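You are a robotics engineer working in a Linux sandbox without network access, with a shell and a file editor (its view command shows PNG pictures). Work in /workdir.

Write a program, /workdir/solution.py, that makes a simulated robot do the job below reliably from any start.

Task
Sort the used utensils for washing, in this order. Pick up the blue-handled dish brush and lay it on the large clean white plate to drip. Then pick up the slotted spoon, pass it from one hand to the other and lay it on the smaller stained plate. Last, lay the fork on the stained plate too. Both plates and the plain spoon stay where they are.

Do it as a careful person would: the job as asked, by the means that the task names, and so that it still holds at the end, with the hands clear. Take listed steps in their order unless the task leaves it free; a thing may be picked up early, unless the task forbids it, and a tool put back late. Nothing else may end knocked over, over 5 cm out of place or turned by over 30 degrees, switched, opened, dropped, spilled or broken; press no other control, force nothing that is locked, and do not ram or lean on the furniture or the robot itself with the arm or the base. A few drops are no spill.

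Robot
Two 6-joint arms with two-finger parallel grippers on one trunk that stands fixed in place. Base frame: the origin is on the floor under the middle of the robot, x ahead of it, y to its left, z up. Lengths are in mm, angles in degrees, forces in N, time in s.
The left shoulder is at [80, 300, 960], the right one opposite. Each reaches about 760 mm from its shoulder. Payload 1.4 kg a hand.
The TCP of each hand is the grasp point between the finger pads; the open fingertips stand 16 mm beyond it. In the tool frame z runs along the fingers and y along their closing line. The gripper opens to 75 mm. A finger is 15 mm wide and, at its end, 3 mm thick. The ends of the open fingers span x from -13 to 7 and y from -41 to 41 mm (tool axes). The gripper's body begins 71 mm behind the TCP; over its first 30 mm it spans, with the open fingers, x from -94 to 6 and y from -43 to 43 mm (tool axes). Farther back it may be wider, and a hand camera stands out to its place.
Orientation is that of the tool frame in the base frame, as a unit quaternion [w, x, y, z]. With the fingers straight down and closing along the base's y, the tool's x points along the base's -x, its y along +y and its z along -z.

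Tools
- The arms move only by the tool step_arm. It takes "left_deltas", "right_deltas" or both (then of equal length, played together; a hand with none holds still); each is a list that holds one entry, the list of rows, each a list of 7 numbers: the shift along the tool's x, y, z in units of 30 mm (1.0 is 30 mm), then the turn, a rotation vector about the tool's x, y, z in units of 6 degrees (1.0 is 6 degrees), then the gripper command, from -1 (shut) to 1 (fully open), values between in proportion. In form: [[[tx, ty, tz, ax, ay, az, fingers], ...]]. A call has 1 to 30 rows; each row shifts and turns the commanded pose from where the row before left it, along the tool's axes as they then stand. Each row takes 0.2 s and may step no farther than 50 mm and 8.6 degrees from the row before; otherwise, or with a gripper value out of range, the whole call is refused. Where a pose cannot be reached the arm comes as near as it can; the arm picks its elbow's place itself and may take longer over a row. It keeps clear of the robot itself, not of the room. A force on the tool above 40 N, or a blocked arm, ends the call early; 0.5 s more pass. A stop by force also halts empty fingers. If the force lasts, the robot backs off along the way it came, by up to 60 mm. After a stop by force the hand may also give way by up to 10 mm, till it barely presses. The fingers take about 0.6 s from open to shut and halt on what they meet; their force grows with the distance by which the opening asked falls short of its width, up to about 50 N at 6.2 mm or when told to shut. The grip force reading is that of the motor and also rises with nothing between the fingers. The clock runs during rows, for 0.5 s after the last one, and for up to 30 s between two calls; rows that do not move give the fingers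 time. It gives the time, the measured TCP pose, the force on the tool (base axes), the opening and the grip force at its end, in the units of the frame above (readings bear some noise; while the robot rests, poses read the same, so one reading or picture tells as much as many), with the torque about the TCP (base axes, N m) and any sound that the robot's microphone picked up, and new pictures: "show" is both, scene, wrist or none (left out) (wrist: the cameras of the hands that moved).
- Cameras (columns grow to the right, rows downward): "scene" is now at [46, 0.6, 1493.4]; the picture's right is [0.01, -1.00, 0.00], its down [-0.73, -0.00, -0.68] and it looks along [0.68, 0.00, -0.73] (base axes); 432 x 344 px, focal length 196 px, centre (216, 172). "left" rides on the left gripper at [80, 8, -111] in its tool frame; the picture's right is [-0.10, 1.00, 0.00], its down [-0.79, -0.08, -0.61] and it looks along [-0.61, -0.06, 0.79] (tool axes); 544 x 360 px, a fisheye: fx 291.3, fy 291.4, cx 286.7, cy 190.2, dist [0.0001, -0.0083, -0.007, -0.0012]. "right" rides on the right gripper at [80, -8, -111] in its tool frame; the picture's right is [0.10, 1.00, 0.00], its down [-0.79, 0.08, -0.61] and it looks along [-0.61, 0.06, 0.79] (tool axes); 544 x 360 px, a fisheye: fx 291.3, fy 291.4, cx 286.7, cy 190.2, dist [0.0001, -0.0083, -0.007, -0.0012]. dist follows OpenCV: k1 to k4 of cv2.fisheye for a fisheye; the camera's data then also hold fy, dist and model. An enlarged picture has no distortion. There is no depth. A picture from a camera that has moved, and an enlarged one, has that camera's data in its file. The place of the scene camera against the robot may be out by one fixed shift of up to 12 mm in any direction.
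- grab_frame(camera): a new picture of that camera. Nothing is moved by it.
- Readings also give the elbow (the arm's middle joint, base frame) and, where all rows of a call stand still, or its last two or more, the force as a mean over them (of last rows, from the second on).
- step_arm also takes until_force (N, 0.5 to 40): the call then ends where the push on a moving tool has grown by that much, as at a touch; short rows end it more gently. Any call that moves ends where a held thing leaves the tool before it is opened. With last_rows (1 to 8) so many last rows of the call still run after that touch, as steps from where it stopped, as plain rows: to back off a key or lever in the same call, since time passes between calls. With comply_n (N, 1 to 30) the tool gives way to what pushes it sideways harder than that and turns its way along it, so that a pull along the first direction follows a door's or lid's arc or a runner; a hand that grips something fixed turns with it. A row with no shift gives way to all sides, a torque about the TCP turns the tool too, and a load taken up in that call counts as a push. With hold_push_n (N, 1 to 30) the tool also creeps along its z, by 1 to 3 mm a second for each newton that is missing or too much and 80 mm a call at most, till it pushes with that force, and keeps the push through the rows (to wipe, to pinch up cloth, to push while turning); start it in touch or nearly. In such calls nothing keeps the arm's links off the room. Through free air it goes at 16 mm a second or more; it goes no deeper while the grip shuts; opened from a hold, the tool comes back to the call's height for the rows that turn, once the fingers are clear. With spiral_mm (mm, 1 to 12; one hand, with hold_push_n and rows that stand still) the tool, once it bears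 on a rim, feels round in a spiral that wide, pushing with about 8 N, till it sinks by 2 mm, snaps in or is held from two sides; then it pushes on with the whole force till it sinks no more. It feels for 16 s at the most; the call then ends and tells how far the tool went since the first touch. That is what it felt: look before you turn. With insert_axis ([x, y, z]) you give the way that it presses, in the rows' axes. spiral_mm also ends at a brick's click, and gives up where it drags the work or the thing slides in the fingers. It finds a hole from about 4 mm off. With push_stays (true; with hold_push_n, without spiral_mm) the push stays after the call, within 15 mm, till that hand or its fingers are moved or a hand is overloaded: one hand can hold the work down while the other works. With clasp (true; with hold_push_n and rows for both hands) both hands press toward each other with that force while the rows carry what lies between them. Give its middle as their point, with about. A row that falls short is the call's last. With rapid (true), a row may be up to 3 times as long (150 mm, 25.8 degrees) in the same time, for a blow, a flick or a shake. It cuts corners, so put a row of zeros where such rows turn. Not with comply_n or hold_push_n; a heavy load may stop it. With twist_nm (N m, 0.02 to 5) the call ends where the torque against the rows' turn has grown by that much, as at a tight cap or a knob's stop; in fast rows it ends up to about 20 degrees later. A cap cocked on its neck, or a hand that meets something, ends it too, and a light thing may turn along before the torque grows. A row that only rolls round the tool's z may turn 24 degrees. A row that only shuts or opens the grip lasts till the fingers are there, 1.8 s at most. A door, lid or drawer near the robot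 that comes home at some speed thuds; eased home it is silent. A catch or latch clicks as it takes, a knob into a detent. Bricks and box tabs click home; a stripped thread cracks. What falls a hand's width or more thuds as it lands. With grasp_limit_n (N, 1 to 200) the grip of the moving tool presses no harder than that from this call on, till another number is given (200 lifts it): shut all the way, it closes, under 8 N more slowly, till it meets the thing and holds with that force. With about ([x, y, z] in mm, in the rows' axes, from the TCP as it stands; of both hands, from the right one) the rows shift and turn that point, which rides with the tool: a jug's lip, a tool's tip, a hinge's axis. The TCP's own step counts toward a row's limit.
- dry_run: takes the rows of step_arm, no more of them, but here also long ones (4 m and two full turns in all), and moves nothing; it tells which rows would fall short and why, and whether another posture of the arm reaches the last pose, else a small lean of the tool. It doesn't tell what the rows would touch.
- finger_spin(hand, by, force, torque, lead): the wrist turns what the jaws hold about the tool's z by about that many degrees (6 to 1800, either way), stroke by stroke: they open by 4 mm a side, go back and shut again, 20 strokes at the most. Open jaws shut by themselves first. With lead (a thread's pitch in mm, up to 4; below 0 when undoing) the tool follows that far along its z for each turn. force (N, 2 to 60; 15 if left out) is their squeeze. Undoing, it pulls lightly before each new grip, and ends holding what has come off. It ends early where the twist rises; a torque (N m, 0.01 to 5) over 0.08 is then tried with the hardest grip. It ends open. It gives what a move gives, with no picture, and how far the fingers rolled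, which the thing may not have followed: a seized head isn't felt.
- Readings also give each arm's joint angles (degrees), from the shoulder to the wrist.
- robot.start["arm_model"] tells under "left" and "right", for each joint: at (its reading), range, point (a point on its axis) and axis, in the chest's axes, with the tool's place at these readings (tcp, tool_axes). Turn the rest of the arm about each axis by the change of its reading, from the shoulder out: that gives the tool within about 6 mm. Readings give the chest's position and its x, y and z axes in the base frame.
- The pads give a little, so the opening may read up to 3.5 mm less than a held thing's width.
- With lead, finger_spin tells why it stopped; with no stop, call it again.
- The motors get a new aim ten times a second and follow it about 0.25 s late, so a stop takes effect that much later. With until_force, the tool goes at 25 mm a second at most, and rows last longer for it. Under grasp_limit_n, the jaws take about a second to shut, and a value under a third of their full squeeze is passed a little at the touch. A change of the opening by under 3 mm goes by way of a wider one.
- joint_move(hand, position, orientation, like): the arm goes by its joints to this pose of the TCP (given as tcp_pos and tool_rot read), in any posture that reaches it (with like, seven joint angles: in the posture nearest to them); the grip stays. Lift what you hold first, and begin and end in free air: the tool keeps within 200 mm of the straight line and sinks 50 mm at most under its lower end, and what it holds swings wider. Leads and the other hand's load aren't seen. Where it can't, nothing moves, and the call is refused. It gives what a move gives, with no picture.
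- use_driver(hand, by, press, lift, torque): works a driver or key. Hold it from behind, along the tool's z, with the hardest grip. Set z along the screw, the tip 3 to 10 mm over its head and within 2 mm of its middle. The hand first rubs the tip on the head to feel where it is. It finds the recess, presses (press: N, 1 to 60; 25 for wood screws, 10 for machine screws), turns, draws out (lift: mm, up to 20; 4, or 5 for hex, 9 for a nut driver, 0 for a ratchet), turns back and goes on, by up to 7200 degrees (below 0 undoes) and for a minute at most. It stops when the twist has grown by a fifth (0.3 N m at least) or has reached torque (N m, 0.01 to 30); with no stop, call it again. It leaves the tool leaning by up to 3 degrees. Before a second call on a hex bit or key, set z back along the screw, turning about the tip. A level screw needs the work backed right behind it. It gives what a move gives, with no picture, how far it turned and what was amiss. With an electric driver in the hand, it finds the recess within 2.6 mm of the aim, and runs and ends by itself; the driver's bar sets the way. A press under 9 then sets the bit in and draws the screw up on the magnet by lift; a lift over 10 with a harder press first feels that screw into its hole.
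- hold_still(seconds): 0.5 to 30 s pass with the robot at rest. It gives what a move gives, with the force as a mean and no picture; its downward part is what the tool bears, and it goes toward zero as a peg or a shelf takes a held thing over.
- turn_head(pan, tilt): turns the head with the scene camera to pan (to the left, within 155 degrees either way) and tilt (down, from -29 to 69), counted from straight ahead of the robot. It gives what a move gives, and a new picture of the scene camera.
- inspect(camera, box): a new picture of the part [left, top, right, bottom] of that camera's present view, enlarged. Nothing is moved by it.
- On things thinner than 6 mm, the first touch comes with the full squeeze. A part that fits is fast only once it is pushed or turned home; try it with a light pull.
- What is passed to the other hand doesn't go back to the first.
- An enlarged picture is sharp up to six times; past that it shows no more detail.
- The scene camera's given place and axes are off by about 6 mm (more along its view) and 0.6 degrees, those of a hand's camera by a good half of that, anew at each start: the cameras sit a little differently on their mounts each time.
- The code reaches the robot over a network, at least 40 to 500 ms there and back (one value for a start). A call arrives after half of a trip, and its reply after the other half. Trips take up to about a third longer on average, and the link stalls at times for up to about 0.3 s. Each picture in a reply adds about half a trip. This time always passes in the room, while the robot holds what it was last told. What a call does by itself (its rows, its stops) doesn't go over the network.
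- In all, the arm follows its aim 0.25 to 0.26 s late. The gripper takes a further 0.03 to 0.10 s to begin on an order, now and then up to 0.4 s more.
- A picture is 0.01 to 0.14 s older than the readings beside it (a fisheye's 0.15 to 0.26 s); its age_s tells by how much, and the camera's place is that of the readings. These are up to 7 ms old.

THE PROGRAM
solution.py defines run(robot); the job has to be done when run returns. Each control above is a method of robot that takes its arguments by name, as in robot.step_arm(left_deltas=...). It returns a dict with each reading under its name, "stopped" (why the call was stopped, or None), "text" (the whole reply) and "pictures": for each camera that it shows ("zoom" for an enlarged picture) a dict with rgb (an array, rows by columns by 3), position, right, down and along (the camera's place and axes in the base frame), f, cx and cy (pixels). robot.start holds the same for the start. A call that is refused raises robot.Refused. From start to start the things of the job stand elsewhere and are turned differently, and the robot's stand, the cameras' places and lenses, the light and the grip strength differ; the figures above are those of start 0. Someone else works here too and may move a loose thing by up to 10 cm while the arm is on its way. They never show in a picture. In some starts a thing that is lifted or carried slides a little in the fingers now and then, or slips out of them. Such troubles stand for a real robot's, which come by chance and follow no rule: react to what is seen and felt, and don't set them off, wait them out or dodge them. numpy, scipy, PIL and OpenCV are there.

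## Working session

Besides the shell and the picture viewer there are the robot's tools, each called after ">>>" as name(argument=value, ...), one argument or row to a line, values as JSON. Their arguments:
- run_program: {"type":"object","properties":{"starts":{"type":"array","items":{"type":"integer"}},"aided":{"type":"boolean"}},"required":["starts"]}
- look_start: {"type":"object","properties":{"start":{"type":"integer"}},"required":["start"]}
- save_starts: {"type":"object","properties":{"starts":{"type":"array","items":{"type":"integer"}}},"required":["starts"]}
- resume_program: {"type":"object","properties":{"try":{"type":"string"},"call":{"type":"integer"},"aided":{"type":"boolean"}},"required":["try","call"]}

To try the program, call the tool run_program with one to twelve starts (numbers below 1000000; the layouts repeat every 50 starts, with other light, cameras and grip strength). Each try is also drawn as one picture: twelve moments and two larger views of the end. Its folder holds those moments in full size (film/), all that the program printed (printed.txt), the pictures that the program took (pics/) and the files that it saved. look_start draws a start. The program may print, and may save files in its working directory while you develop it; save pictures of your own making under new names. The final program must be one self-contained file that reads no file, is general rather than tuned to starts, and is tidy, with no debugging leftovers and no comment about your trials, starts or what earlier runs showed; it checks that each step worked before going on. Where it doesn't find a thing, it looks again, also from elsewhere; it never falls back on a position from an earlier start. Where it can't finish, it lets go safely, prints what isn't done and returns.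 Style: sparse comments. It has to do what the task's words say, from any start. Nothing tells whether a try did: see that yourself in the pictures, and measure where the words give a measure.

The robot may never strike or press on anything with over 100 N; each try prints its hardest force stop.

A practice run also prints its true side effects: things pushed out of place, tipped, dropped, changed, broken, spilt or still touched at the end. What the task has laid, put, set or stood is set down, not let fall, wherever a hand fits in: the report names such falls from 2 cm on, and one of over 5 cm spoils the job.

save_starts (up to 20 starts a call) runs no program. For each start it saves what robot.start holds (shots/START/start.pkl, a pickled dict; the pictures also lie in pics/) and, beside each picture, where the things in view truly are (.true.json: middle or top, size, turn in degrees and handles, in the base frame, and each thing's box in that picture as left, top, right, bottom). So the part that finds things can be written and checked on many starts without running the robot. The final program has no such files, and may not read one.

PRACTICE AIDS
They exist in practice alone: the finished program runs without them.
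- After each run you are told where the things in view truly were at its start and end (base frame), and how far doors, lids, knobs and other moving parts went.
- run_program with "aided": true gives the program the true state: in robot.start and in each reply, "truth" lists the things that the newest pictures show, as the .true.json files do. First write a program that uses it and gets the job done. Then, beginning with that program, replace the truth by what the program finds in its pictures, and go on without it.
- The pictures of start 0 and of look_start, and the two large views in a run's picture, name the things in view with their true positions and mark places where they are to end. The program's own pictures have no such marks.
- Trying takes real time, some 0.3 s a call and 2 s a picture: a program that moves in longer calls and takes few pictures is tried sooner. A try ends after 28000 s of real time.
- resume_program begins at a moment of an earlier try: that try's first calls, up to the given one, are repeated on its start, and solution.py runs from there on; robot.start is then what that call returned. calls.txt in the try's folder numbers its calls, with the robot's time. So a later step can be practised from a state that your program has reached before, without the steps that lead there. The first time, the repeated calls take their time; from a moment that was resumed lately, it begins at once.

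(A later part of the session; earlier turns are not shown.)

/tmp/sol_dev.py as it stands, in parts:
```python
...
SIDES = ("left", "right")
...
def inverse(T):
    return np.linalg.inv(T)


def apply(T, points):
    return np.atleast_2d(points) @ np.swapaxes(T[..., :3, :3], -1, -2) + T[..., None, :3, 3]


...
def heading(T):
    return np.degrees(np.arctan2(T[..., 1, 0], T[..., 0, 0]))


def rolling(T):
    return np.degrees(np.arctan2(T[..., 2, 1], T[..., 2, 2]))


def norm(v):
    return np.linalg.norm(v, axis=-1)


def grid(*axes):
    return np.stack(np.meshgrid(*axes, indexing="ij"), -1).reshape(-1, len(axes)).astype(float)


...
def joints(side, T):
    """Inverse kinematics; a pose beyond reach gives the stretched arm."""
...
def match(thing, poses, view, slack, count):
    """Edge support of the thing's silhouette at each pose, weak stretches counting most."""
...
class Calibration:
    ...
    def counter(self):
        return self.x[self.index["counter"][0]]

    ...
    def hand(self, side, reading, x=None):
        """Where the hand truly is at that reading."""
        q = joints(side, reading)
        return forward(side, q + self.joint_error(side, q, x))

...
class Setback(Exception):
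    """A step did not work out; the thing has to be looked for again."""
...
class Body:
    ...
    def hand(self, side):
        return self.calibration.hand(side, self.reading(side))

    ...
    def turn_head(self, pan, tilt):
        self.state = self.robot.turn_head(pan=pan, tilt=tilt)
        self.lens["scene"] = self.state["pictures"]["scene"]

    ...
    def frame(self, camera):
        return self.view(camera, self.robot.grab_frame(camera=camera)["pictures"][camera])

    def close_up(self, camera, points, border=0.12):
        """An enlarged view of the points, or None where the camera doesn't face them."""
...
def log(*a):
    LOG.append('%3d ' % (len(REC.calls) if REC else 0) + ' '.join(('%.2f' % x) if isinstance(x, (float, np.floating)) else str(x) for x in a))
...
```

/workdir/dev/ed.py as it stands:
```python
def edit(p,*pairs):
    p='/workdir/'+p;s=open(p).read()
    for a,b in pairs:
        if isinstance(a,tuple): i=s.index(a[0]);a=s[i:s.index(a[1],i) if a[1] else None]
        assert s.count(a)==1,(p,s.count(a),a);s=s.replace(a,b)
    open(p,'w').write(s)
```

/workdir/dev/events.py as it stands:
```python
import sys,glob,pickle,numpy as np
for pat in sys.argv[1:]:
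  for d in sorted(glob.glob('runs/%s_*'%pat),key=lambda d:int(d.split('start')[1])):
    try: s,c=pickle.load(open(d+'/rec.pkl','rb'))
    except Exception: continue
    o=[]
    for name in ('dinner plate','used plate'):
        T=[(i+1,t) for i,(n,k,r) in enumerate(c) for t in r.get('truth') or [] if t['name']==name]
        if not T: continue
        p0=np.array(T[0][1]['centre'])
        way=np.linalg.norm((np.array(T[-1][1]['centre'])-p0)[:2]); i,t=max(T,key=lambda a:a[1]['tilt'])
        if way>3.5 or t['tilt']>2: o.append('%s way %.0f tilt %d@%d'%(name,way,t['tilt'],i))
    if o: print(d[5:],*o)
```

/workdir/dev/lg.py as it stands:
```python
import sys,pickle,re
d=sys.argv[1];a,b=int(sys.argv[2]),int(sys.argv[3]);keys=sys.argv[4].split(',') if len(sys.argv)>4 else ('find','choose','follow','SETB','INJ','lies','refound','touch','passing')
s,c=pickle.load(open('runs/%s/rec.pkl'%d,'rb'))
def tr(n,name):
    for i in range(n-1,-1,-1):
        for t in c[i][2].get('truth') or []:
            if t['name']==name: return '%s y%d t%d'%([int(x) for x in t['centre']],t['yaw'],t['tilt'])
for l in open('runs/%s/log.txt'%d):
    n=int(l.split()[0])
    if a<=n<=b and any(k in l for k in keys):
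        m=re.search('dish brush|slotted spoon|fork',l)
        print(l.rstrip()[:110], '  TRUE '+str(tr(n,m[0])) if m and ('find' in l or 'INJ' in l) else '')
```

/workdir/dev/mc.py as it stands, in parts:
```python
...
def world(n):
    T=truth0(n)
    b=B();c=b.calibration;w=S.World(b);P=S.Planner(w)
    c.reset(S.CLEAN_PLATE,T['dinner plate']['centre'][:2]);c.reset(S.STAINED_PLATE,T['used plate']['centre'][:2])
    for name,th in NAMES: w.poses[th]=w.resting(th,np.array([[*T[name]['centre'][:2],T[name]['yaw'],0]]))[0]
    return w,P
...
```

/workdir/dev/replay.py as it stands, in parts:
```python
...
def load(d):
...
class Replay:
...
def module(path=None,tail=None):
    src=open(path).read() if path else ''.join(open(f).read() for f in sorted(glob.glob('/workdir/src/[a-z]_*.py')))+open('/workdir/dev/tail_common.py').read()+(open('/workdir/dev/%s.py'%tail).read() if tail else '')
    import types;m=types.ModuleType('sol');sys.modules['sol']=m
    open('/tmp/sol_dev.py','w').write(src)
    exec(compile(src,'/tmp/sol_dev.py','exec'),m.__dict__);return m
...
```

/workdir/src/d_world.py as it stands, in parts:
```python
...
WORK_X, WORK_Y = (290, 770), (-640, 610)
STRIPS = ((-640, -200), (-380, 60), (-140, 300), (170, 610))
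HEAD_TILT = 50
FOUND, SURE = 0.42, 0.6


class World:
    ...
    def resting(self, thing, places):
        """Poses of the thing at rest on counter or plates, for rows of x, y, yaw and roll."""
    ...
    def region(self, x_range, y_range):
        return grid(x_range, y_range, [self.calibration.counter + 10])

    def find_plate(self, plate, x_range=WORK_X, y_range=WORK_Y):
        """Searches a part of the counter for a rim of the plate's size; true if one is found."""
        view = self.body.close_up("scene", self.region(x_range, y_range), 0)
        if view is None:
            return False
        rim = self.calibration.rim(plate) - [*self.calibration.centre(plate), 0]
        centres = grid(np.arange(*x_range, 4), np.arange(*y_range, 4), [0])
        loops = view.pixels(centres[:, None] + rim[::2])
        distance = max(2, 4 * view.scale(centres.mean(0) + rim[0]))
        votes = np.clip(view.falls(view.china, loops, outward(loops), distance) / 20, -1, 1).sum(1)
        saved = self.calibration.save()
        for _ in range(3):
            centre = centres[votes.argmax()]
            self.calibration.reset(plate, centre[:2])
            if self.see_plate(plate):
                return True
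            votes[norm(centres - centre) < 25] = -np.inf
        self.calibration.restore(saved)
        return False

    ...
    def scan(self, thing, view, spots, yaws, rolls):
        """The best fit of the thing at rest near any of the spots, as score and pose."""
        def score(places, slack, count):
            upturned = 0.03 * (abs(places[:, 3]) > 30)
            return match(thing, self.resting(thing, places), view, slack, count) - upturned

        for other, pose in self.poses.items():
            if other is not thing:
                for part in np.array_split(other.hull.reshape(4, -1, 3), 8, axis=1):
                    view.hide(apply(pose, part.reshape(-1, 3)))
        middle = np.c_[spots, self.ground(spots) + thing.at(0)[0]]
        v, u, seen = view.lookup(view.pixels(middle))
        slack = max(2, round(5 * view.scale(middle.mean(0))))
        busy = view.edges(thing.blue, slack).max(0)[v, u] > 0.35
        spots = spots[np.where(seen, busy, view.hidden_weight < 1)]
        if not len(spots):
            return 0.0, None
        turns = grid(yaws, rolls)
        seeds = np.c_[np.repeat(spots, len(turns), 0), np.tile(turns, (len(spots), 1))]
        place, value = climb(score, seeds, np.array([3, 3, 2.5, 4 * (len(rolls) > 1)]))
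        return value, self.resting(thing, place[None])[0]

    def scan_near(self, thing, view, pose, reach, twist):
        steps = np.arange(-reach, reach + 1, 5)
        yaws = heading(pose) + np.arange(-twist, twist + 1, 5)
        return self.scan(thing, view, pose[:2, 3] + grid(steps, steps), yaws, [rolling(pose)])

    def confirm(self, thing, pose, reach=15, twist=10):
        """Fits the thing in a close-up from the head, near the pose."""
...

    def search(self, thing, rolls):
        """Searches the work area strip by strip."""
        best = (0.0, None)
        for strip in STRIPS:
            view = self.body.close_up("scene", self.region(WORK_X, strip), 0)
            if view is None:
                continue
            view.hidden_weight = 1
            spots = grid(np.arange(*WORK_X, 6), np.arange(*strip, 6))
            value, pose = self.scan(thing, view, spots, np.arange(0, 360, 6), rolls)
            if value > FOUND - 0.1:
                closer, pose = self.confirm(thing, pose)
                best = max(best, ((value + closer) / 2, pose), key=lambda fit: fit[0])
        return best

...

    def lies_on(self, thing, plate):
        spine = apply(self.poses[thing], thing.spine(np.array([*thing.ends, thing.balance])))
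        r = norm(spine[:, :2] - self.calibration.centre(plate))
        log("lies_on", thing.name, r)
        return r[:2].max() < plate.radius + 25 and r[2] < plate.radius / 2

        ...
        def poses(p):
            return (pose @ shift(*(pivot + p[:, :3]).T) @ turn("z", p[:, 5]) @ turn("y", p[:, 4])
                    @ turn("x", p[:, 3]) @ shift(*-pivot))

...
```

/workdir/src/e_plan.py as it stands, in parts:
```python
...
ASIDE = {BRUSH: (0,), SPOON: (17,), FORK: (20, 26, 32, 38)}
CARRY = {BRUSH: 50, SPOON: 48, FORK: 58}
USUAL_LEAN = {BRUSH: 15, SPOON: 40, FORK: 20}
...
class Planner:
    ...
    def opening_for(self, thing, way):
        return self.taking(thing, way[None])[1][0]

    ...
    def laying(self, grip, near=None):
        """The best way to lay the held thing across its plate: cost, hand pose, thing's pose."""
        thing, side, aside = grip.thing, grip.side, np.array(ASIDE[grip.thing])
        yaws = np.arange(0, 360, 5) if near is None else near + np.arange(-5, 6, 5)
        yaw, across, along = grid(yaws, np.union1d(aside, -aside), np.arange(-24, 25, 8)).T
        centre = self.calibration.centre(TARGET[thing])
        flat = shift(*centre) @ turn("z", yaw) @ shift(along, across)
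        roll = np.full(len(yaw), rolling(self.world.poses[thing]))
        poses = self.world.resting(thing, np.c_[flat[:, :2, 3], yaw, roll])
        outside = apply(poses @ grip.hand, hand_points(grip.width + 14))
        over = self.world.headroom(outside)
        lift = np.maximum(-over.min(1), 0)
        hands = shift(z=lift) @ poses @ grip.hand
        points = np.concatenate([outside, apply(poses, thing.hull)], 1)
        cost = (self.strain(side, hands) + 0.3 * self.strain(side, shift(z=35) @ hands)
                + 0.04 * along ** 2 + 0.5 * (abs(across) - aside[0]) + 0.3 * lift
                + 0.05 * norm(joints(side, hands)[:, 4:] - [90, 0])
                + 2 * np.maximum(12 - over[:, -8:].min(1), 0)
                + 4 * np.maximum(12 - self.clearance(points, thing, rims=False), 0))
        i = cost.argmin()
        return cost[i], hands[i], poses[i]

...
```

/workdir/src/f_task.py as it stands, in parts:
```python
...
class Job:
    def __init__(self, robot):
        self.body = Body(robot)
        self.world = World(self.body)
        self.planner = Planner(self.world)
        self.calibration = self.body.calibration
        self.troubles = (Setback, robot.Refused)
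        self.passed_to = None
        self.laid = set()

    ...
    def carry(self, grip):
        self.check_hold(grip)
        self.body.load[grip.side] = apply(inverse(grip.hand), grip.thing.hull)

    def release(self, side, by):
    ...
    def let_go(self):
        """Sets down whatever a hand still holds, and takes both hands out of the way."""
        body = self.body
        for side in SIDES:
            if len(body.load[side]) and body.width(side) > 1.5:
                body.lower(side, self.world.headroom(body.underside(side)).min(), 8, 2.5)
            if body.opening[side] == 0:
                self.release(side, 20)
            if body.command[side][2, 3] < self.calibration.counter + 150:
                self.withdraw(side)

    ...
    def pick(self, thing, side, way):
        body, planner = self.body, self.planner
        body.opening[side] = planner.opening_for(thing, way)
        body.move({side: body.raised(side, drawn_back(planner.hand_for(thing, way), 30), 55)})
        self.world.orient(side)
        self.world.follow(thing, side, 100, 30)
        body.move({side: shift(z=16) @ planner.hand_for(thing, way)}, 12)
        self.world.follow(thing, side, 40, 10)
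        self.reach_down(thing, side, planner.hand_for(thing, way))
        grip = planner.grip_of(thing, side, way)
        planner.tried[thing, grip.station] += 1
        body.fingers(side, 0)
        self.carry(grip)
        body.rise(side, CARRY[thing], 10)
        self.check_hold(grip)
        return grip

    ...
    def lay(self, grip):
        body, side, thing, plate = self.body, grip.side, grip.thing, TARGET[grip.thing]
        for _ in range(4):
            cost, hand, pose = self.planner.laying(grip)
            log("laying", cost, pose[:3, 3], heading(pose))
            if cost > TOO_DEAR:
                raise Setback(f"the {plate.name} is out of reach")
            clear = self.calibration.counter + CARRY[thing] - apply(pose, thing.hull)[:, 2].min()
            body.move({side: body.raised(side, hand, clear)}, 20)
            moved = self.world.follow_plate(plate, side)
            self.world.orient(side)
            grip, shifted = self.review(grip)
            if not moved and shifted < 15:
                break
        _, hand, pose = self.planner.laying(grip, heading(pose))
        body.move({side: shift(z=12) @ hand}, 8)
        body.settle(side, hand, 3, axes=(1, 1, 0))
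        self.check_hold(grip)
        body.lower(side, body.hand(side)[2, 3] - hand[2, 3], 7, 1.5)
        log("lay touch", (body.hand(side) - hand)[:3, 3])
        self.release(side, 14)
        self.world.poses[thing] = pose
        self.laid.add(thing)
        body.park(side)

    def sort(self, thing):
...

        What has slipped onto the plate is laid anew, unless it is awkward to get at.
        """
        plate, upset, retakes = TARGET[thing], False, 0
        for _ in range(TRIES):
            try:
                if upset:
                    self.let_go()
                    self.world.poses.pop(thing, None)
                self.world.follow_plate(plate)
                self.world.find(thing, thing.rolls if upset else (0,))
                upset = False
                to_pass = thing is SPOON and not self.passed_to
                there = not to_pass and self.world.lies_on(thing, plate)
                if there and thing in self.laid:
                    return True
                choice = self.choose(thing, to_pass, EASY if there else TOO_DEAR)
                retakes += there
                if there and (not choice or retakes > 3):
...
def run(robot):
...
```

```bash
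cd /workdir/dev; python3 - <<'E'
from ed import edit
edit('src/d_world.py',
('FOUND, SURE = 0.42, 0.6\n','FOUND, SURE = 0.42, 0.6\nNEAR = 115\n'),
('''            upturned = 0.03 * (abs(places[:, 3]) > 30)
            return match(thing, self.resting(thing, places), view, slack, count) - upturned
''','''            odd = 0.002 * abs(places[:, 3:] - thing.rolls).min(1) + 0.03 * (abs(places[:, 3]) > 40)
            return match(thing, self.resting(thing, places), view, slack, count) - odd
'''),
(('    def search(self, thing, rolls):','    def lies_on'),
'''    def search(self, thing, rolls, x_range, y_range, border=0):
        """The best fit of the thing, turned any way, with its middle in that part of the counter."""
        wider = np.array([-border, border])
        view = self.body.close_up("scene", self.region(x_range + wider, y_range + wider), 0)
        if view is None:
            return NO_FIT
        view.hidden_weight = 1
        spots = grid(np.arange(*x_range, 6), np.arange(*y_range, 6))
        value, pose = self.scan(thing, view, spots, np.arange(0, 360, 6), rolls)
        if value < FOUND - 0.1:
            return NO_FIT
        closer, pose = self.confirm(thing, pose)
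        return (value + closer) / 2, pose

    def search_all(self, thing, rolls):
        return best_of(self.search(thing, rolls, WORK_X, strip) for strip in STRIPS)

    def find(self, thing, upset=False):
        """Looks where the thing was last, near there, everywhere, and with the head turned.

        After an upset it may lie on its side or back. A fit far from its last place counts less.
        """
        fit, last = NO_FIT, self.poses.get(thing)
        rolls = thing.rolls if upset else (0,)
        if last is not None and not upset:
            fit = self.confirm(thing, last)
        if last is not None and fit[0] < SURE:
            around = last[:2, 3, None] + [-NEAR, NEAR]
            fit = best_of([fit, self.search(thing, rolls, *around, thing.ends[1])])
        if fit[0] < SURE:
            value, pose = self.search_all(thing, rolls)
            fit = best_of([fit, (value - 0.15 * (last is not None), pose)])
        for pan in (20, -20):
            if fit[0] < FOUND:
                self.body.turn_head(pan, HEAD_TILT + 5)
                fit = self.search_all(thing, thing.rolls)
                self.body.turn_head(0, HEAD_TILT)
        log("find", thing.name, fit[0], fit[1] is not None and rolling(fit[1]))
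        if fit[0] < FOUND:
            raise Setback(f"the {thing.name} is not to be seen")
        self.poses[thing] = fit[1]

    def follow(self, thing, side, reach, twist, tolerance):
        """Fits the thing in the hand's view, where it has to be about as it was thought."""
        before = self.poses[thing]
        value, pose = self.scan_near(thing, self.body.frame(side), before, reach, twist)
        log("follow", thing.name, value, pose is not None and (pose - before)[:3, 3], pose is not None and heading(pose) - heading(before))
        if value < FOUND or norm(apply(pose - before, thing.hull)).max() > tolerance:
            raise Setback(f"the {thing.name} is not where it was seen")
        self.poses[thing] = pose

'''),
('NEAR = 115\n','''NEAR = 115
NO_FIT = (0.0, None)


def best_of(fits):
    return max(fits, key=lambda fit: fit[0])
'''),
('''        if not len(spots):
            return 0.0, None
''','''        if not len(spots):
            return NO_FIT
'''),
('''        if view is None:
            return 0.0, None
''','''        if view is None:
            return NO_FIT
'''))
edit('src/e_plan.py',
('FORK: 58}','FORK: 49}'),
('''        points = np.concatenate([outside, apply(poses, thing.hull)], 1)
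''','''        points = np.concatenate([outside, apply(poses, thing.hull)], 1)
        way = norm(flat[:, :2, 3] - self.world.poses[thing][:2, 3])
'''),
('''                + 0.05 * norm(joints(side, hands)[:, 4:] - [90, 0])
''','''                + 0.05 * norm(joints(side, hands)[:, 4:] - [90, 0]) + 0.1 * (way - way.min())
'''))
edit('src/f_task.py',
('''        self.passed_to = None
''','''        self.held = None
        self.passed_to = None
'''),
('''        self.body.load[grip.side] = apply(inverse(grip.hand), grip.thing.hull)
''','''        self.held = grip
        self.body.load[grip.side] = apply(inverse(grip.hand), grip.thing.hull)
'''),
('''        body = self.body
        for side in SIDES:
            if len(body.load[side]) and''','''        body, grip, self.held = self.body, self.held, None
        if grip:
            self.world.poses[grip.thing] = body.hand(grip.side) @ inverse(grip.hand)
        for side in SIDES:
            if len(body.load[side]) and'''),
('''        body.opening[side] = planner.opening_for(thing, way)
''','''        planner.tried[thing, way[0]] += 1
        body.opening[side] = planner.opening_for(thing, way)
'''),
('''        planner.tried[thing, grip.station] += 1
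''',''),
('follow(thing, side, 100, 30)','follow(thing, side, 100, 30, tolerance=30)'),
('follow(thing, side, 40, 10)','follow(thing, side, 40, 10, tolerance=20)'),
('''        self.world.poses[thing] = pose
        self.laid.add(thing)
''','''        self.held = None
        self.world.poses[thing] = pose
        self.laid.add(thing)
'''),
('''                    self.world.poses.pop(thing, None)
''',''),
('self.world.find(thing, thing.rolls if upset else (0,))','self.world.find(thing, upset)'))
E
cd ..; sh dev/build.sh t_drop; python3 - <<'E'
import sys;sys.path.insert(0,'/workdir/dev')
from replay import *
S=module(tail='t_full')
r=Replay('runs/017_start72')
try: S.run(r)
except End as e: print(e)
print('\n'.join(l for l in S.LOG if ' rim ' not in l)[:2500])
E
```

```text
diverged at 139: inspect vs step_arm
 22 survey {'left', 'right'} [] 867.62
 29 find dish brush 0.90 0.00
 37 find slotted spoon 0.83 0.00
 45 find fork 0.79 0.00
 47 find dish brush 0.89 0.00
 47 lies_on dish brush [284.  297.5 263.1]
 47 choose dish brush right [ 0.  0. 15.  0. 26.] 2.51
 50 follow dish brush 0.85 [ 1.7 -3.8  0.1] 0.13
 52 follow dish brush 0.82 [-5.3 -2.6  0. ] -0.02
 57 hold right 18.60 18.15
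 57 hold right 18.60 18.15
 57 laying 2.52 [ 513.1 -443.9  888.4] -20.00
 60 hold right 18.60 18.15
 61 in_air dish brush 0.72 [ 1.2  0.  -1.6  1.2  1.8 -1.4]
 61 hold right 18.60 18.34
 62 hold right 18.60 18.34
 65 lay touch [-2.4 -1.1 -1.5]
 70 find dish brush 0.82 0.00
 70 lies_on dish brush [127.4 123.6   7.6]
 72 find slotted spoon 0.80 0.00
 72 choose slotted spoon right [-42.   0.  42.   0.  26.] 6.00
 75 follow slotted spoon 0.74 [-0.8  0.1 -0.1] 0.11
 77 follow slotted spoon 0.68 [-0.1 -2.1  0. ] -0.85
 84 touch True [ 4.8  2.9 -0.7]
 85 hold right 15.30 15.15
 87 hold right 15.30 15.15
 87 passing 5.50 [481.2 -89.  915.3] 90.00
 89 hold right 15.30 15.15
 90 in_air slotted spoon 0.83 [-2.9 -0.6 -0.9 -2.2 -1.  -0.9]
 90 hold right 15.30 15.01
 95 in_air slotted spoon 0.65 [ 3.9 -0.7  3.6  0.7 -0.5 -0.2]
 97 in_air slotted spoon 0.62 [-1.7 -1.  -0.7  0.7  0.5  0.7]
 97 hold right 15.30 15.01
 99 taker off [-0.7  1.1 -0.3]
100 hold left 10.40 8.65
101 hold left 10.40 8.65
104 hold left 10.40 8.65
105 in_air slotted spoon 0.78 [-2.5  3.  -0.7 -1.4 -5.8  1. ]
105 hold left 10.40 9.36
105 laying 13.52 [426.9  87.2 880.3] 155.00
108 hold left 10.40 9.36
109 in_air slotted spoon 0.68 [ 1.5 -2.   0.3 -1.7  1.3 -0.8]
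109 hold left 10.40 8.92
115 hold left 10.40 8.92
117 lay touch [20.6 28.3 -1.3]
122 find slotted spoon 0.64 0.00
122 lies_on slotted spoon [93.2 98.6 19.4]
124 find fork 0.77 0.00
124 lies_on fork [212.8 310.7 252.1]
124 choose fork left [-25.   0.  21.   0.  26.] 7.17
127 follow fork 0.68 [-0.4 -0.5 -0. ] -1.43
129 follow fork 0.62 [-1.3 -0.   0. ] 0.98
135 touch True [0.5 0.7 0.7]
136 hold left 8.10 7.89
137 hold left 8.10 7.89
137 laying 6.86 [436.   79.6 877.6] -20.00
```

>>> run_program(
  starts=[1,4,17,9,26,33,36,38],
  aided=true,
)

```text
start 1: the program ran to its end; ended at 570 s after 377 calls; force stops 0; side effects: dinner plate was pushed out of place; picture: runs/019_start1/film.png
truly, at the start (base frame, mm): dish brush middle [616.0, -130.0, 888.0], turned 0.0 degrees; dinner plate middle [555.0, -356.0, 880.0], turned -17.0 degrees; slotted spoon middle [636.0, -40.0, 878.0], turned 0.0 degrees; used plate middle [487.0, 211.0, 878.0], turned 79.0 degrees; fork middle [523.0, 461.0, 878.0], turned 134.0 degrees; top bench drawer unit drawer middle [568.0, 200.0, 744.0], slid to 0.0 (shut 0.0, open 475.0)
truly, at the end (base frame, mm): dish brush middle [518.0, -391.0, 908.0], turned -12.0 degrees; dinner plate middle [511.0, -389.0, 880.0], turned -33.0 degrees; slotted spoon middle [478.0, 194.0, 890.0], turned 162.0 degrees; used plate middle [489.0, 211.0, 878.0], turned 77.0 degrees; fork middle [500.0, 231.0, 888.0], turned 156.0 degrees
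truly, parts that move: top bench drawer unit drawer slides from 0 (shut) to 475 (open) mm: 0 at the start, 0 to 0 on the way, 0 at the end; second bench drawer unit drawer slides from 0 (shut) to 475 (open) mm: 0 at the start, 0 to 0 on the way, 0 at the end; left bench cupboard door turns from 0 (shut) to 108 (open) degrees: 0 at the start, 0 to 0 on the way, 0 at the end; red stop button slides from 0 (shut) to 4 (open) mm: -0 at the start, -0 to -0 on the way, -0 at the end; green wash button slides from 0 (shut) to 4 (open) mm: -0 at the start, -0 to -0 on the way, -0 at the end; third bench drawer unit drawer slides from 0 (shut) to 475 (open) mm: 0 at the start, 0 to 0 on the way, 0 at the end; belt switch turns from 0 (shut) to 50 (open) degrees: 0 at the start, 0 to 0 on the way, 0 at the end; main switch turns from 0 (shut) to 90 (open) degrees: 0 at the start, 0 to 0 on the way, 0 at the end
Starting over with the dish brush: injected
Starting over with the dish brush: injected
Starting over with the slotted spoon: injected
Starting over with the slotted spoon: the slotted spoon is not where it was seen
Starting over with the slotted spoon: injected
Starting over with the slotted spoon: injected
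Starting over with the fork: injected
Starting over with the fork: injected
Starting over with the fork: the left hand does not hold the fork

start 4: the program ran to its end; ended at 631 s after 328 calls; force stops 0; side effects: none; picture: runs/019_start4/film.png
truly, at the start (base frame, mm): dish brush middle [449.0, -180.0, 887.0], turned 0.0 degrees; dinner plate middle [497.0, -442.0, 880.0], turned -15.0 degrees; slotted spoon middle [449.0, -73.0, 878.0], turned -29.0 degrees; used plate middle [489.0, 142.0, 878.0], turned -15.0 degrees; fork middle [522.0, 323.0, 878.0], turned -21.0 degrees; top bench drawer unit drawer middle [618.0, 150.0, 744.0], slid to 0.0 (shut 0.0, open 475.0); left bench cupboard door middle [419.0, -283.0, 491.0], turned to 0.0 degrees (shut 0.0, open 108.0); second bench drawer unit drawer middle [618.0, 150.0, 609.0], slid to 0.0 (shut 0.0, open 475.0)
truly, at the end (base frame, mm): dish brush middle [501.0, -442.0, 908.0], turned -19.0 degrees; dinner plate middle [497.0, -442.0, 880.0], turned -15.0 degrees; slotted spoon middle [482.0, 131.0, 889.0], turned 154.0 degrees; used plate middle [493.0, 140.0, 878.0], turned -19.0 degrees; fork middle [508.0, 162.0, 887.0], turned -29.0 degrees
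truly, parts that move: top bench drawer unit drawer slides from 0 (shut) to 475 (open) mm: 0 at the start, 0 to 0 on the way, 0 at the end; left bench cupboard door turns from 0 (shut) to 108 (open) degrees: 0 at the start, 0 to 0 on the way, 0 at the end; second bench drawer unit drawer slides from 0 (shut) to 475 (open) mm: 0 at the start, 0 to 0 on the way, 0 at the end; right bench cupboard door turns from 0 (shut) to 108 (open) degrees: 0 at the start, 0 to 0 on the way, 0 at the end; third bench drawer unit drawer slides from 0 (shut) to 475 (open) mm: 0 at the start, 0 to 0 on the way, 0 at the end; red stop button slides from 0 (shut) to 4 (open) mm: -0 at the start, -0 to -0 on the way, -0 at the end; green wash button slides from 0 (shut) to 4 (open) mm: -0 at the start, -0 to -0 on the way, -0 at the end
Starting over with the dish brush: injected
Starting over with the dish brush: injected
Starting over with the slotted spoon: injected
Starting over with the slotted spoon: injected
Starting over with the slotted spoon: injected
Starting over with the fork: injected
Starting over with the fork: injected

start 17: the program ran to its end; ended at 621 s after 356 calls; force stops 0; side effects: none; picture: runs/019_start17/film.png
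truly, at the start (base frame, mm): dish brush middle [445.0, -85.0, 888.0], turned 178.0 degrees; dinner plate middle [444.0, -293.0, 880.0], turned -99.0 degrees; slotted spoon middle [427.0, 35.0, 878.0], turned -17.0 degrees; used plate middle [500.0, 213.0, 878.0], turned -90.0 degrees; fork middle [440.0, 430.0, 878.0], turned -59.0 degrees; top bench drawer unit drawer middle [568.0, 200.0, 744.0], slid to 0.0 (shut 0.0, open 475.0)
truly, at the end (base frame, mm): dish brush middle [485.0, -259.0, 908.0], turned -175.0 degrees; dinner plate middle [492.0, -256.0, 880.0], turned -99.0 degrees; slotted spoon middle [504.0, 196.0, 889.0], turned 169.0 degrees; used plate middle [501.0, 214.0, 878.0], turned -90.0 degrees; fork middle [509.0, 238.0, 888.0], turned 165.0 degrees
truly, parts that move: top bench drawer unit drawer slides from 0 (shut) to 475 (open) mm: 0 at the start, 0 to 0 on the way, 0 at the end; second bench drawer unit drawer slides from 0 (shut) to 475 (open) mm: 0 at the start, 0 to 0 on the way, 0 at the end; red stop button slides from 0 (shut) to 4 (open) mm: -0 at the start, -0 to -0 on the way, -0 at the end; green wash button slides from 0 (shut) to 4 (open) mm: -0 at the start, -0 to -0 on the way, -0 at the end; belt switch turns from 0 (shut) to 50 (open) degrees: 0 at the start, 0 to 0 on the way, 0 at the end; left bench cupboard door turns from 0 (shut) to 108 (open) degrees: 0 at the start, 0 to 0 on the way, 0 at the end; third bench drawer unit drawer slides from 0 (shut) to 475 (open) mm: 0 at the start, 0 to 0 on the way, 0 at the end; main switch turns from 0 (shut) to 90 (open) degrees: 0 at the start, 0 to 0 on the way, 0 at the end
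Starting over with the dish brush: injected
Starting over with the dish brush: injected
Starting over with the dish brush: the right hand does not hold the dish brush
Starting over with the slotted spoon: injected
Starting over with the slotted spoon: injected
Starting over with the slotted spoon: injected
Starting over with the fork: injected
Starting over with the fork: injected

start 9: the program ran to its end; ended at 754 s after 380 calls; force stops 0; side effects: dish brush was let fall 2 cm into its place; fork was let fall 4 cm into its place; picture: runs/019_start9/film.png
truly, at the start (base frame, mm): dish brush middle [623.0, -130.0, 888.0], turned 0.0 degrees; dinner plate middle [520.0, -378.0, 880.0], turned -147.0 degrees; slotted spoon middle [643.0, -40.0, 878.0], turned 0.0 degrees; used plate middle [559.0, 131.0, 878.0], turned -2.0 degrees; fork middle [483.0, 388.0, 878.0], turned -104.0 degrees; top bench drawer unit drawer middle [568.0, 200.0, 744.0], slid to 0.0 (shut 0.0, open 475.0)
truly, at the end (base frame, mm): dish brush middle [548.0, -350.0, 908.0], turned -8.0 degrees; dinner plate middle [520.0, -378.0, 880.0], turned -147.0 degrees; slotted spoon middle [556.0, 121.0, 889.0], turned 148.0 degrees; used plate middle [559.0, 129.0, 878.0], turned 0.0 degrees; fork middle [535.0, 233.0, 878.0], turned -173.0 degrees
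truly, parts that move: top bench drawer unit drawer slides from 0 (shut) to 475 (open) mm: 0 at the start, 0 to 0 on the way, 0 at the end; second bench drawer unit drawer slides from 0 (shut) to 475 (open) mm: 0 at the start, 0 to 0 on the way, 0 at the end; red stop button slides from 0 (shut) to 4 (open) mm: -0 at the start, -0 to -0 on the way, -0 at the end; green wash button slides from 0 (shut) to 4 (open) mm: -0 at the start, -0 to -0 on the way, -0 at the end; belt switch turns from 0 (shut) to 50 (open) degrees: 0 at the start, 0 to 0 on the way, 0 at the end; left bench cupboard door turns from 0 (shut) to 108 (open) degrees: 0 at the start, 0 to 0 on the way, 0 at the end; third bench drawer unit drawer slides from 0 (shut) to 475 (open) mm: 0 at the start, 0 to 0 on the way, 0 at the end; main switch turns from 0 (shut) to 90 (open) degrees: 0 at the start, 0 to 0 on the way, 0 at the end
Starting over with the dish brush: injected
Starting over with the dish brush: the dish brush is not where it was seen
Starting over with the dish brush: the dish brush is not where it was seen
Starting over with the dish brush: the dish brush is not where it was seen
The dish brush has slipped onto the large plate and is left there.
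Starting over with the slotted spoon: injected
Starting over with the slotted spoon: injected
Starting over with the slotted spoon: injected
Starting over with the fork: the fork is not where it was seen
Starting over with the fork: injected
Starting over with the fork: injected
Starting over with the fork: the fork is not where it was seen
Starting over with the fork: the fork is not where it was seen
Starting over with the fork: the fork is not where it was seen
Starting over with the fork: the fork is not where it was seen
Starting over with the fork: the fork is not where it was seen
Starting over with the fork: the fork is not where it was seen
Starting over with the fork: the fork is not where it was seen
Starting over with the fork: the fork is not where it was seen
Starting over with the fork: the fork is not where it was seen
Not done: laying the fork on the stained plate

start 26: the program ran to its end; ended at 527 s after 326 calls; force stops 0; side effects: none; picture: runs/019_start26/film.png
truly, at the start (base frame, mm): dish brush middle [538.0, -172.0, 888.0], turned -172.0 degrees; dinner plate middle [586.0, -425.0, 880.0], turned -76.0 degrees; slotted spoon middle [570.0, -35.0, 878.0], turned -147.0 degrees; used plate middle [523.0, 175.0, 878.0], turned -171.0 degrees; fork middle [439.0, 437.0, 878.0], turned -175.0 degrees; top bench drawer unit drawer middle [618.0, 250.0, 744.0], slid to 0.0 (shut 0.0, open 475.0); second bench drawer unit drawer middle [618.0, 250.0, 609.0], slid to 0.0 (shut 0.0, open 475.0); left bench cupboard door middle [419.0, -183.0, 491.0], turned to 0.0 degrees (shut 0.0, open 108.0); right bench cupboard door middle [419.0, -467.0, 491.0], turned to 0.0 degrees (shut 0.0, open 108.0)
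truly, at the end (base frame, mm): dish brush middle [582.0, -426.0, 908.0], turned 170.0 degrees; dinner plate middle [586.0, -425.0, 880.0], turned -76.0 degrees; slotted spoon middle [523.0, 161.0, 890.0], turned -16.0 degrees; used plate middle [524.0, 176.0, 878.0], turned -173.0 degrees; fork middle [529.0, 201.0, 887.0], turned 171.0 degrees
truly, parts that move: top bench drawer unit drawer slides from 0 (shut) to 475 (open) mm: 0 at the start, 0 to 0 on the way, 0 at the end; second bench drawer unit drawer slides from 0 (shut) to 475 (open) mm: 0 at the start, 0 to 0 on the way, 0 at the end; left bench cupboard door turns from 0 (shut) to 108 (open) degrees: 0 at the start, 0 to 0 on the way, 0 at the end; right bench cupboard door turns from 0 (shut) to 108 (open) degrees: 0 at the start, 0 to 0 on the way, 0 at the end; third bench drawer unit drawer slides from 0 (shut) to 475 (open) mm: 0 at the start, 0 to 0 on the way, 0 at the end; red stop button slides from 0 (shut) to 4 (open) mm: -0 at the start, -0 to -0 on the way, -0 at the end; green wash button slides from 0 (shut) to 4 (open) mm: -0 at the start, -0 to -0 on the way, -0 at the end; belt switch turns from 0 (shut) to 50 (open) degrees: 0 at the start, 0 to 0 on the way, 0 at the end
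Starting over with the dish brush: injected
Starting over with the dish brush: injected
Starting over with the slotted spoon: injected
Starting over with the slotted spoon: injected
Starting over with the slotted spoon: injected
Starting over with the fork: injected
Starting over with the fork: injected

start 33: the program ran to its end; ended at 868 s after 479 calls; force stops 0; side effects: none; picture: runs/019_start33/film.png
truly, at the start (base frame, mm): dish brush middle [515.0, -103.0, 888.0], turned 172.0 degrees; dinner plate middle [498.0, -417.0, 880.0], turned 141.0 degrees; slotted spoon middle [544.0, -8.0, 878.0], turned -175.0 degrees; used plate middle [456.0, 192.0, 878.0], turned 23.0 degrees; fork middle [464.0, 442.0, 878.0], turned 82.0 degrees; top bench drawer unit drawer middle [568.0, 200.0, 744.0], slid to 0.0 (shut 0.0, open 475.0)
truly, at the end (base frame, mm): dish brush middle [493.0, -416.0, 908.0], turned 166.0 degrees; dinner plate middle [498.0, -417.0, 880.0], turned 141.0 degrees; slotted spoon middle [451.0, 172.0, 890.0], turned -20.0 degrees; used plate middle [453.0, 191.0, 878.0], turned 23.0 degrees; fork middle [480.0, 237.0, 877.0], turned 16.0 degrees
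truly, parts that move: top bench drawer unit drawer slides from 0 (shut) to 475 (open) mm: 0 at the start, 0 to 0 on the way, 0 at the end; second bench drawer unit drawer slides from 0 (shut) to 475 (open) mm: 0 at the start, 0 to 0 on the way, 0 at the end; left bench cupboard door turns from 0 (shut) to 108 (open) degrees: 0 at the start, 0 to 0 on the way, 0 at the end; belt switch turns from 0 (shut) to 50 (open) degrees: 0 at the start, 0 to 0 on the way, 0 at the end; main switch turns from 0 (shut) to 90 (open) degrees: 0 at the start, 0 to 0 on the way, 0 at the end; green wash button slides from 0 (shut) to 4 (open) mm: -0 at the start, -0 to -0 on the way, -0 at the end; red stop button slides from 0 (shut) to 4 (open) mm: -0 at the start, -0 to -0 on the way, -0 at the end; third bench drawer unit drawer slides from 0 (shut) to 475 (open) mm: 0 at the start, 0 to 0 on the way, 0 at the end
Starting over with the dish brush: the right hand does not hold the dish brush
Starting over with the dish brush: injected
Starting over with the dish brush: injected
Starting over with the slotted spoon: injected
Starting over with the slotted spoon: injected
Starting over with the slotted spoon: the left hand does not hold the slotted spoon
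Starting over with the slotted spoon: injected
Starting over with the fork: injected
Starting over with the fork: injected
Starting over with the fork: the left hand does not hold the fork
Starting over with the fork: the left hand does not hold the fork
Starting over with the fork: the fork is not where it was seen
Starting over with the fork: stopped in row 7 (left hand): the held thing left the tool; the commanded pose is now the measured one
Starting over with the fork: the fork is not where it was seen
Starting over with the fork: the fork is not where it was seen
Starting over with the fork: the left hand does not hold the fork
Starting over with the fork: the left hand does not hold the fork
Starting over with the fork: the left hand does not hold the fork
Starting over with the fork: the left hand does not hold the fork
Not done: laying the fork on the stained plate

start 36: the program ran to its end; ended at 662 s after 372 calls; force stops 0; side effects: none; picture: runs/019_start36/film.png
truly, at the start (base frame, mm): dish brush middle [573.0, -147.0, 888.0], turned 177.0 degrees; dinner plate middle [511.0, -395.0, 880.0], turned -111.0 degrees; slotted spoon middle [631.0, -36.0, 878.0], turned -168.0 degrees; used plate middle [567.0, 153.0, 878.0], turned 27.0 degrees; fork middle [476.0, 450.0, 878.0], turned -122.0 degrees; top bench drawer unit drawer middle [618.0, 250.0, 744.0], slid to 0.0 (shut 0.0, open 475.0); second bench drawer unit drawer middle [618.0, 250.0, 609.0], slid to 0.0 (shut 0.0, open 475.0); left bench cupboard door middle [419.0, -183.0, 491.0], turned to 0.0 degrees (shut 0.0, open 108.0); right bench cupboard door middle [419.0, -467.0, 491.0], turned to 0.0 degrees (shut 0.0, open 108.0)
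truly, at the end (base frame, mm): dish brush middle [506.0, -393.0, 908.0], turned 165.0 degrees; dinner plate middle [511.0, -395.0, 880.0], turned -111.0 degrees; slotted spoon middle [564.0, 137.0, 890.0], turned -19.0 degrees; used plate middle [567.0, 153.0, 878.0], turned 27.0 degrees; fork middle [580.0, 180.0, 887.0], turned 164.0 degrees
truly, parts that move: top bench drawer unit drawer slides from 0 (shut) to 475 (open) mm: 0 at the start, 0 to 0 on the way, 0 at the end; second bench drawer unit drawer slides from 0 (shut) to 475 (open) mm: 0 at the start, 0 to 0 on the way, 0 at the end; left bench cupboard door turns from 0 (shut) to 108 (open) degrees: 0 at the start, 0 to 0 on the way, 0 at the end; right bench cupboard door turns from 0 (shut) to 108 (open) degrees: 0 at the start, 0 to 0 on the way, 0 at the end; red stop button slides from 0 (shut) to 4 (open) mm: -0 at the start, -0 to -0 on the way, -0 at the end; third bench drawer unit drawer slides from 0 (shut) to 475 (open) mm: 0 at the start, 0 to 0 on the way, 0 at the end; green wash button slides from 0 (shut) to 4 (open) mm: -0 at the start, -0 to -0 on the way, -0 at the end; belt switch turns from 0 (shut) to 50 (open) degrees: 0 at the start, 0 to 0 on the way, 0 at the end
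Starting over with the dish brush: injected
Starting over with the dish brush: injected
Starting over with the slotted spoon: injected
Starting over with the slotted spoon: injected
Starting over with the slotted spoon: injected
Starting over with the fork: injected
Starting over with the fork: injected
Starting over with the fork: the fork is not where it was seen
Starting over with the fork: the fork is not where it was seen

start 38: the program ran to its end; ended at 690 s after 355 calls; force stops 0; side effects: none; picture: runs/019_start38/film.png
truly, at the start (base frame, mm): dish brush middle [555.0, -95.0, 888.0], turned 158.0 degrees; dinner plate middle [513.0, -339.0, 880.0], turned -78.0 degrees; slotted spoon middle [528.0, 52.0, 878.0], turned 6.0 degrees; used plate middle [555.0, 242.0, 878.0], turned 85.0 degrees; fork middle [442.0, 456.0, 878.0], turned -135.0 degrees; top bench drawer unit drawer middle [568.0, 200.0, 744.0], slid to 0.0 (shut 0.0, open 475.0)
truly, at the end (base frame, mm): dish brush middle [507.0, -340.0, 908.0], turned 176.0 degrees; dinner plate middle [513.0, -339.0, 880.0], turned -78.0 degrees; slotted spoon middle [558.0, 227.0, 889.0], turned 174.0 degrees; used plate middle [555.0, 242.0, 878.0], turned 85.0 degrees; fork middle [560.0, 272.0, 888.0], turned 174.0 degrees
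truly, parts that move: top bench drawer unit drawer slides from 0 (shut) to 475 (open) mm: 0 at the start, 0 to 0 on the way, 0 at the end; second bench drawer unit drawer slides from 0 (shut) to 475 (open) mm: 0 at the start, 0 to 0 on the way, 0 at the end; red stop button slides from 0 (shut) to 4 (open) mm: -0 at the start, -0 to -0 on the way, -0 at the end; green wash button slides from 0 (shut) to 4 (open) mm: -0 at the start, -0 to -0 on the way, -0 at the end; belt switch turns from 0 (shut) to 50 (open) degrees: 0 at the start, 0 to 0 on the way, 0 at the end; main switch turns from 0 (shut) to 90 (open) degrees: 0 at the start, 0 to 0 on the way, 0 at the end; third bench drawer unit drawer slides from 0 (shut) to 475 (open) mm: 0 at the start, 0 to 0 on the way, 0 at the end; left bench cupboard door turns from 0 (shut) to 108 (open) degrees: 0 at the start, 0 to 0 on the way, 0 at the end
Starting over with the dish brush: injected
Starting over with the dish brush: injected
Starting over with the slotted spoon: injected
Starting over with the slotted spoon: the slotted spoon is not where it was seen
Starting over with the slotted spoon: injected
Starting over with the slotted spoon: injected
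Starting over with the fork: injected
Starting over with the fork: injected
```

```bash
cd /workdir; python3 dev/events.py 019; python3 dev/lg.py 019_start1 45 125 find,choose,follow,SETB,INJ,refound,touch| cut -c1-130; python3 - <<'E'
import pickle
s,c=pickle.load(open('runs/019_start1/rec.pkl','rb'))
last={}
for i,(n,k,r) in enumerate(c):
    for t in r.get('truth') or []:
        if t['name'] in('dinner plate',):
            v=(tuple(t['centre']),t['yaw'],t['tilt'])
            if last.get(t['name'])!=v: print(i+1,n,v,r.get('right_tcp_pos'),r.get('right_ft_force'),r.get('right_width')); last[t['name']]=v
E
```

```text
019_start1 dinner plate way 55 tilt 0@1 used plate way 2 tilt 7@260
019_start4 used plate way 4 tilt 6@237
019_start17 dinner plate way 61 tilt 0@1
 45 find fork 0.74 0.00   TRUE [523, 461, 878] y134 t0
 47 find dish brush 0.90 0.00   TRUE [616, -130, 888] y0 t0
 47 choose dish brush right [ 0.  0. 33.  0. 26.] 7.89 
 51 follow dish brush 0.74 [-1.   1.8  0. ] 1.45 
 53 follow dish brush 0.68 [ 1.3 -1.8  0. ] -0.17 
 63  ! INJECT dish brush 1.00 [ 563.4 -339.4  934.8]   TRUE [561, -332, 895] y-3 t6
 63 SETBACK dish brush: injected 
 70 plate refound large plate [-43.6 -31. ] 
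 72 find dish brush 0.83 -1.75   TRUE [561, -332, 895] y-3 t6
 72 choose dish brush right [-20.   0.  15.   0.  26.] 4.45 
 75 follow dish brush 0.86 [-1.3 -0.3 -0.3] 1.51 
 77 follow dish brush 0.73 [ 0.6 -1.7  0. ] -0.10 
 85  ! INJECT dish brush 0.85 [ 501.9 -372.4  941.6]   TRUE [528, -373, 908] y-7 t1
 85 SETBACK dish brush: injected 
 92 find dish brush 0.81 -1.98   TRUE [528, -373, 908] y-7 t1
 92 choose dish brush right [20.  0. 15.  0. 26.] 4.64 
 95 follow dish brush 0.84 [-1.4 -1.  -0.2] 1.25 
 97 follow dish brush 0.83 [-0.1 -0.1 -0. ] 0.17 
112 lay touch [-1.6 -0.6  2.9] 
117 find dish brush 0.80 -1.98   TRUE [518, -391, 908] y-12 t2
119 find slotted spoon 0.78 0.00   TRUE [636, -40, 878] y0 t0
119 choose slotted spoon right [-42.   0.  39.   0.  26.] 8.35 
123 follow slotted spoon 0.61 [-6.1  3.   0. ] 1.00 
125 follow slotted spoon 0.57 [ 3.  -2.3  0. ] -0.41 
1 step_arm ((555.0, -356.0, 880.0), -17.0, 0) [177.2, -550.3, 1057.2] [-1.5, 1.8, -3.4] 75.1
61 step_arm ((512.0, -389.0, 880.0), -33.0, 0) [569.1, -338.5, 936.3] [6.6, 0.5, 0.8] 16.7
82 step_arm ((511.0, -389.0, 880.0), -33.0, 0) [537.6, -334.0, 956.1] [-7.0, -0.2, -3.4] 20.9
```

```bash
cd /workdir; python3 dev/lg.py 019_start9 60 110 find,choose,follow,SETB,INJ,refound,touch| cut -c1-130; echo;  python3 dev/lg.py 019_start9 235 330 find,choose,follow,SETB,INJ,refound,touch| cut -c1-130; echo; python3 dev/lg.py 019_start33 270 480 find,choose,follow,SETB,INJ,refound,touch| cut -c1-130
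```

```text
 65  ! INJECT dish brush 0.87 [ 544.4 -345.6  943.2]   TRUE [548, -350, 908] y-8 t0
 65 SETBACK dish brush: injected 
 72 find dish brush 0.85 -3.60   TRUE [548, -350, 908] y-8 t0
 72 choose dish brush right [-20.   0.  15.   0.  26.] 4.45 
 75 follow dish brush 0.88 [-0.6 -0.2 -0.2] 0.31 
 77 follow dish brush 0.68 [ 21.8  -4.1 -10.8] -0.41 
 77 SETBACK dish brush: the dish brush is not where it was seen 
 83 find dish brush 0.85 0.61   TRUE [548, -350, 908] y-8 t0
 83 choose dish brush right [20.  0. 18.  0. 26.] 6.34 
 86 follow dish brush 0.85 [-0.6 -0.9 -0. ] 0.59 
 88 follow dish brush 0.53 [ 28.9  -5.1 -11.5] -0.43 
 88 SETBACK dish brush: the dish brush is not where it was seen 
 94 find dish brush 0.86 -0.09   TRUE [548, -350, 908] y-8 t0
 94 choose dish brush right [ 0.  0. 15.  0. 26.] 6.44 
 97 follow dish brush 0.73 [ 23.1  -3.5 -10.9] 0.28 
 99 follow dish brush 0.80 [-22.5   0.5  10.8] -0.22 
 99 SETBACK dish brush: the dish brush is not where it was seen 
105 find dish brush 0.86 -2.85   TRUE [548, -350, 908] y-8 t0
105 choose dish brush right [-40.   0.  15.   0.  26.] 8.45 
107 find slotted spoon 0.79 0.00   TRUE [643, -40, 878] y0 t0
107 choose slotted spoon right [-42.   0.  42.   0.  26.] 7.02 

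238 plate refound stained plate [ 0.5 -1.9] 
241 find slotted spoon 0.70 0.00   TRUE [556, 121, 889] y148 t5
243 find fork 0.70 0.00   TRUE [483, 388, 878] y-104 t0
243 choose fork left [-25. 180.  27.   0.  26.] 11.76 
246 follow fork 0.69 [-88.3 -39.7   0. ] -3.68 
246 SETBACK fork: the fork is not where it was seen 
252 find fork 0.84 -1.35   TRUE [395, 349, 878] y-106 t0
252 choose fork left [-10. 180.  24.   0.  26.] 13.92 
255 follow fork 0.80 [-1.7 -3.7  0. ] -0.69 
257 follow fork 0.75 [-0.3  1.2  0. ] -0.46 
264 touch True [ 1.2  0.7 -1.4] 
270  ! INJECT fork 0.47 [489.5 281.8 954.5]   TRUE [487, 275, 878] y-153 t0
270 SETBACK fork: injected 
277 find fork 0.84 -0.39   TRUE [487, 275, 878] y-153 t0
277 choose fork left [-40. 180.  30.   0.  26.] 15.26 
280 follow fork 0.76 [-3.4 -1.2  0. ] 0.18 
282 follow fork 0.69 [0.1 1.7 0. ] 0.21 
289 touch True [ 3.5 -0.7 -0.5] 
295  ! INJECT fork 0.54 [570.2 220.9 947.6]   TRUE [535, 233, 878] y-173 t0
295 SETBACK fork: injected 
302 find fork 0.80 0.01   TRUE [535, 233, 878] y-173 t0
302 choose fork left [-72. 180.  36.  36.  26.] 90.20 
305 follow fork 0.40 [ 2.  -1.6 -0.1] 0.46 
305 SETBACK fork: the fork is not where it was seen 
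311 find fork 0.77 -2.06   TRUE [535, 233, 878] y-173 t0
311 choose fork left [-72. 180.  36.  36.  26.] 94.48 
314 follow fork 0.36 [ 5.3 -1.  -0.1] -0.36 
314 SETBACK fork: the fork is not where it was seen 
320 find fork 0.78 -0.37   TRUE [535, 233, 878] y-173 t0
320 choose fork left [-72. 180.  36.  36.  14.] 109.20 
323 follow fork 0.37 [ 6.5 -0.8 -0.1] -0.15 
323 SETBACK fork: the fork is not where it was seen 
329 find fork 0.76 -2.37   TRUE [535, 233, 878] y-173 t0
329 choose fork left [-72. 180.  36.  36.  14.] 114.17 

270 find slotted spoon 0.70 4.14   TRUE [453, 172, 890] y-20 t5
272 find fork 0.74 0.00   TRUE [464, 442, 878] y82 t0
272 choose fork left [-25.   0.  21.   0.  26.] 2.94 
275 follow fork 0.76 [ 2.2 -2.8  0. ] 0.40 
277 follow fork 0.72 [-1.   1.6  0. ] -0.05 
285 touch True [ 0.4 -0.1 -1.1] 
291  ! INJECT fork 0.46 [452.7 320.9 943.6]   TRUE [472, 341, 869] y36 t174
291 SETBACK fork: injected 
298 find fork 0.78 177.88   TRUE [472, 341, 869] y36 t174
298 choose fork left [28.  0. 21.  0. 26.] 13.32 
301 follow fork 0.79 [ 2.9  1.6 -0.2] 0.04 
303 follow fork 0.80 [0.5 1.6 0. ] -1.25 
310 touch True [ 4.4 -0.3  0.1] 
316  ! INJECT fork 0.90 [490.2 234.1 932.1]   TRUE [481, 242, 877] y11 t173
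316 SETBACK fork: injected 
323 find fork 0.63 -173.66   TRUE [481, 242, 877] y11 t173
323 choose fork left [-40.   0.   0.   0.  26.] 62.49 
326 follow fork 0.45 [-1.1  0.7  0.4] -0.87 
328 follow fork 0.44 [0.7 1.4 0.3] 0.65 
331 SETBACK fork: the left hand does not hold the fork 
339 find fork 0.64 -175.59   TRUE [481, 242, 877] y11 t173
339 choose fork left [-25.   0.   0.   0.  26.] 64.88 
342 follow fork 0.47 [-0.3  1.   0.4] -0.18 
344 follow fork 0.46 [-0.3  1.6  0.3] 0.21 
347 SETBACK fork: the left hand does not hold the fork 
355 find fork 0.64 -175.12   TRUE [481, 242, 877] y11 t173
355 choose fork left [-72.   0.   0.   0.  14.] 66.48 
358 follow fork 0.36 [-0.8  1.4  0.4] -0.20 
358 SETBACK fork: the fork is not where it was seen 
364 find fork 0.63 -176.11   TRUE [481, 242, 877] y11 t173
364 choose fork left [-10.   0.   0.   0.  26.] 66.80 
367 follow fork 0.47 [-0.4  1.   0.2] 0.12 
369 follow fork 0.46 [1.1 1.1 0.4] -0.36 
375 SETBACK fork: stopped in row 7 (left hand): the held thing left the tool; the commanded pose is now the me 
382 plate refound stained plate [-1.6  0.8] 
384 find fork 0.61 -178.76   TRUE [476, 239, 877] y11 t172
384 choose fork left [-40.   0.   0.   0.  26.] 65.43 
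387 follow fork 0.44 [-1.2  1.1  0.2] -0.92 
389 follow fork 0.40 [1.1 1.2 0.2] 0.59 
389 SETBACK fork: the fork is not where it was seen 
403 find fork 0.60 -174.22   TRUE [476, 239, 877] y11 t172
403 choose fork left [-55.   0.   0.   0.  26.] 67.61 
406 follow fork 0.44 [-0.6  0.6  0.1] -0.35 
408 follow fork 0.40 [-0.3  1.9  0.3] 0.80 
408 SETBACK fork: the fork is not where it was seen 
414 find fork 0.61 -177.22   TRUE [476, 239, 877] y11 t172
414 choose fork left [-25.   0.   0.   0.  26.] 67.63 
417 follow fork 0.44 [-1.9  0.7  0.1] -0.34 
419 follow fork 0.44 [2.  2.  0.3] 0.34 
423 SETBACK fork: the left hand does not hold the fork 
431 find fork 0.60 -174.55   TRUE [476, 239, 877] y11 t172
431 choose fork left [-40.   0.   0.   0.  26.] 69.67 
434 follow fork 0.43 [-0.5  0.7  0.2] -0.47 
436 follow fork 0.42 [0.7 2.1 0.2] -0.06 
440 SETBACK fork: the left hand does not hold the fork 
448 find fork 0.61 -179.68   TRUE [476, 239, 877] y11 t172
448 choose fork left [-10.   0.   0.   0.  26.] 70.05 
451 follow fork 0.43 [1.1 0.5 0.2] -0.05 
453 follow fork 0.42 [-0.4  1.2  0.2] -0.13 
457 SETBACK fork: the left hand does not hold the fork 
465 find fork 0.79 178.84   TRUE [481, 232, 877] y17 t173
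465 choose fork left [-40.   0.   0.   0.  26.] 59.26 
468 follow fork 0.83 [-0.3  0.3  0. ] -0.73 
470 follow fork 0.78 [0.8 1.8 0.3] 0.84 
474 SETBACK fork: the left hand does not hold the fork 
```

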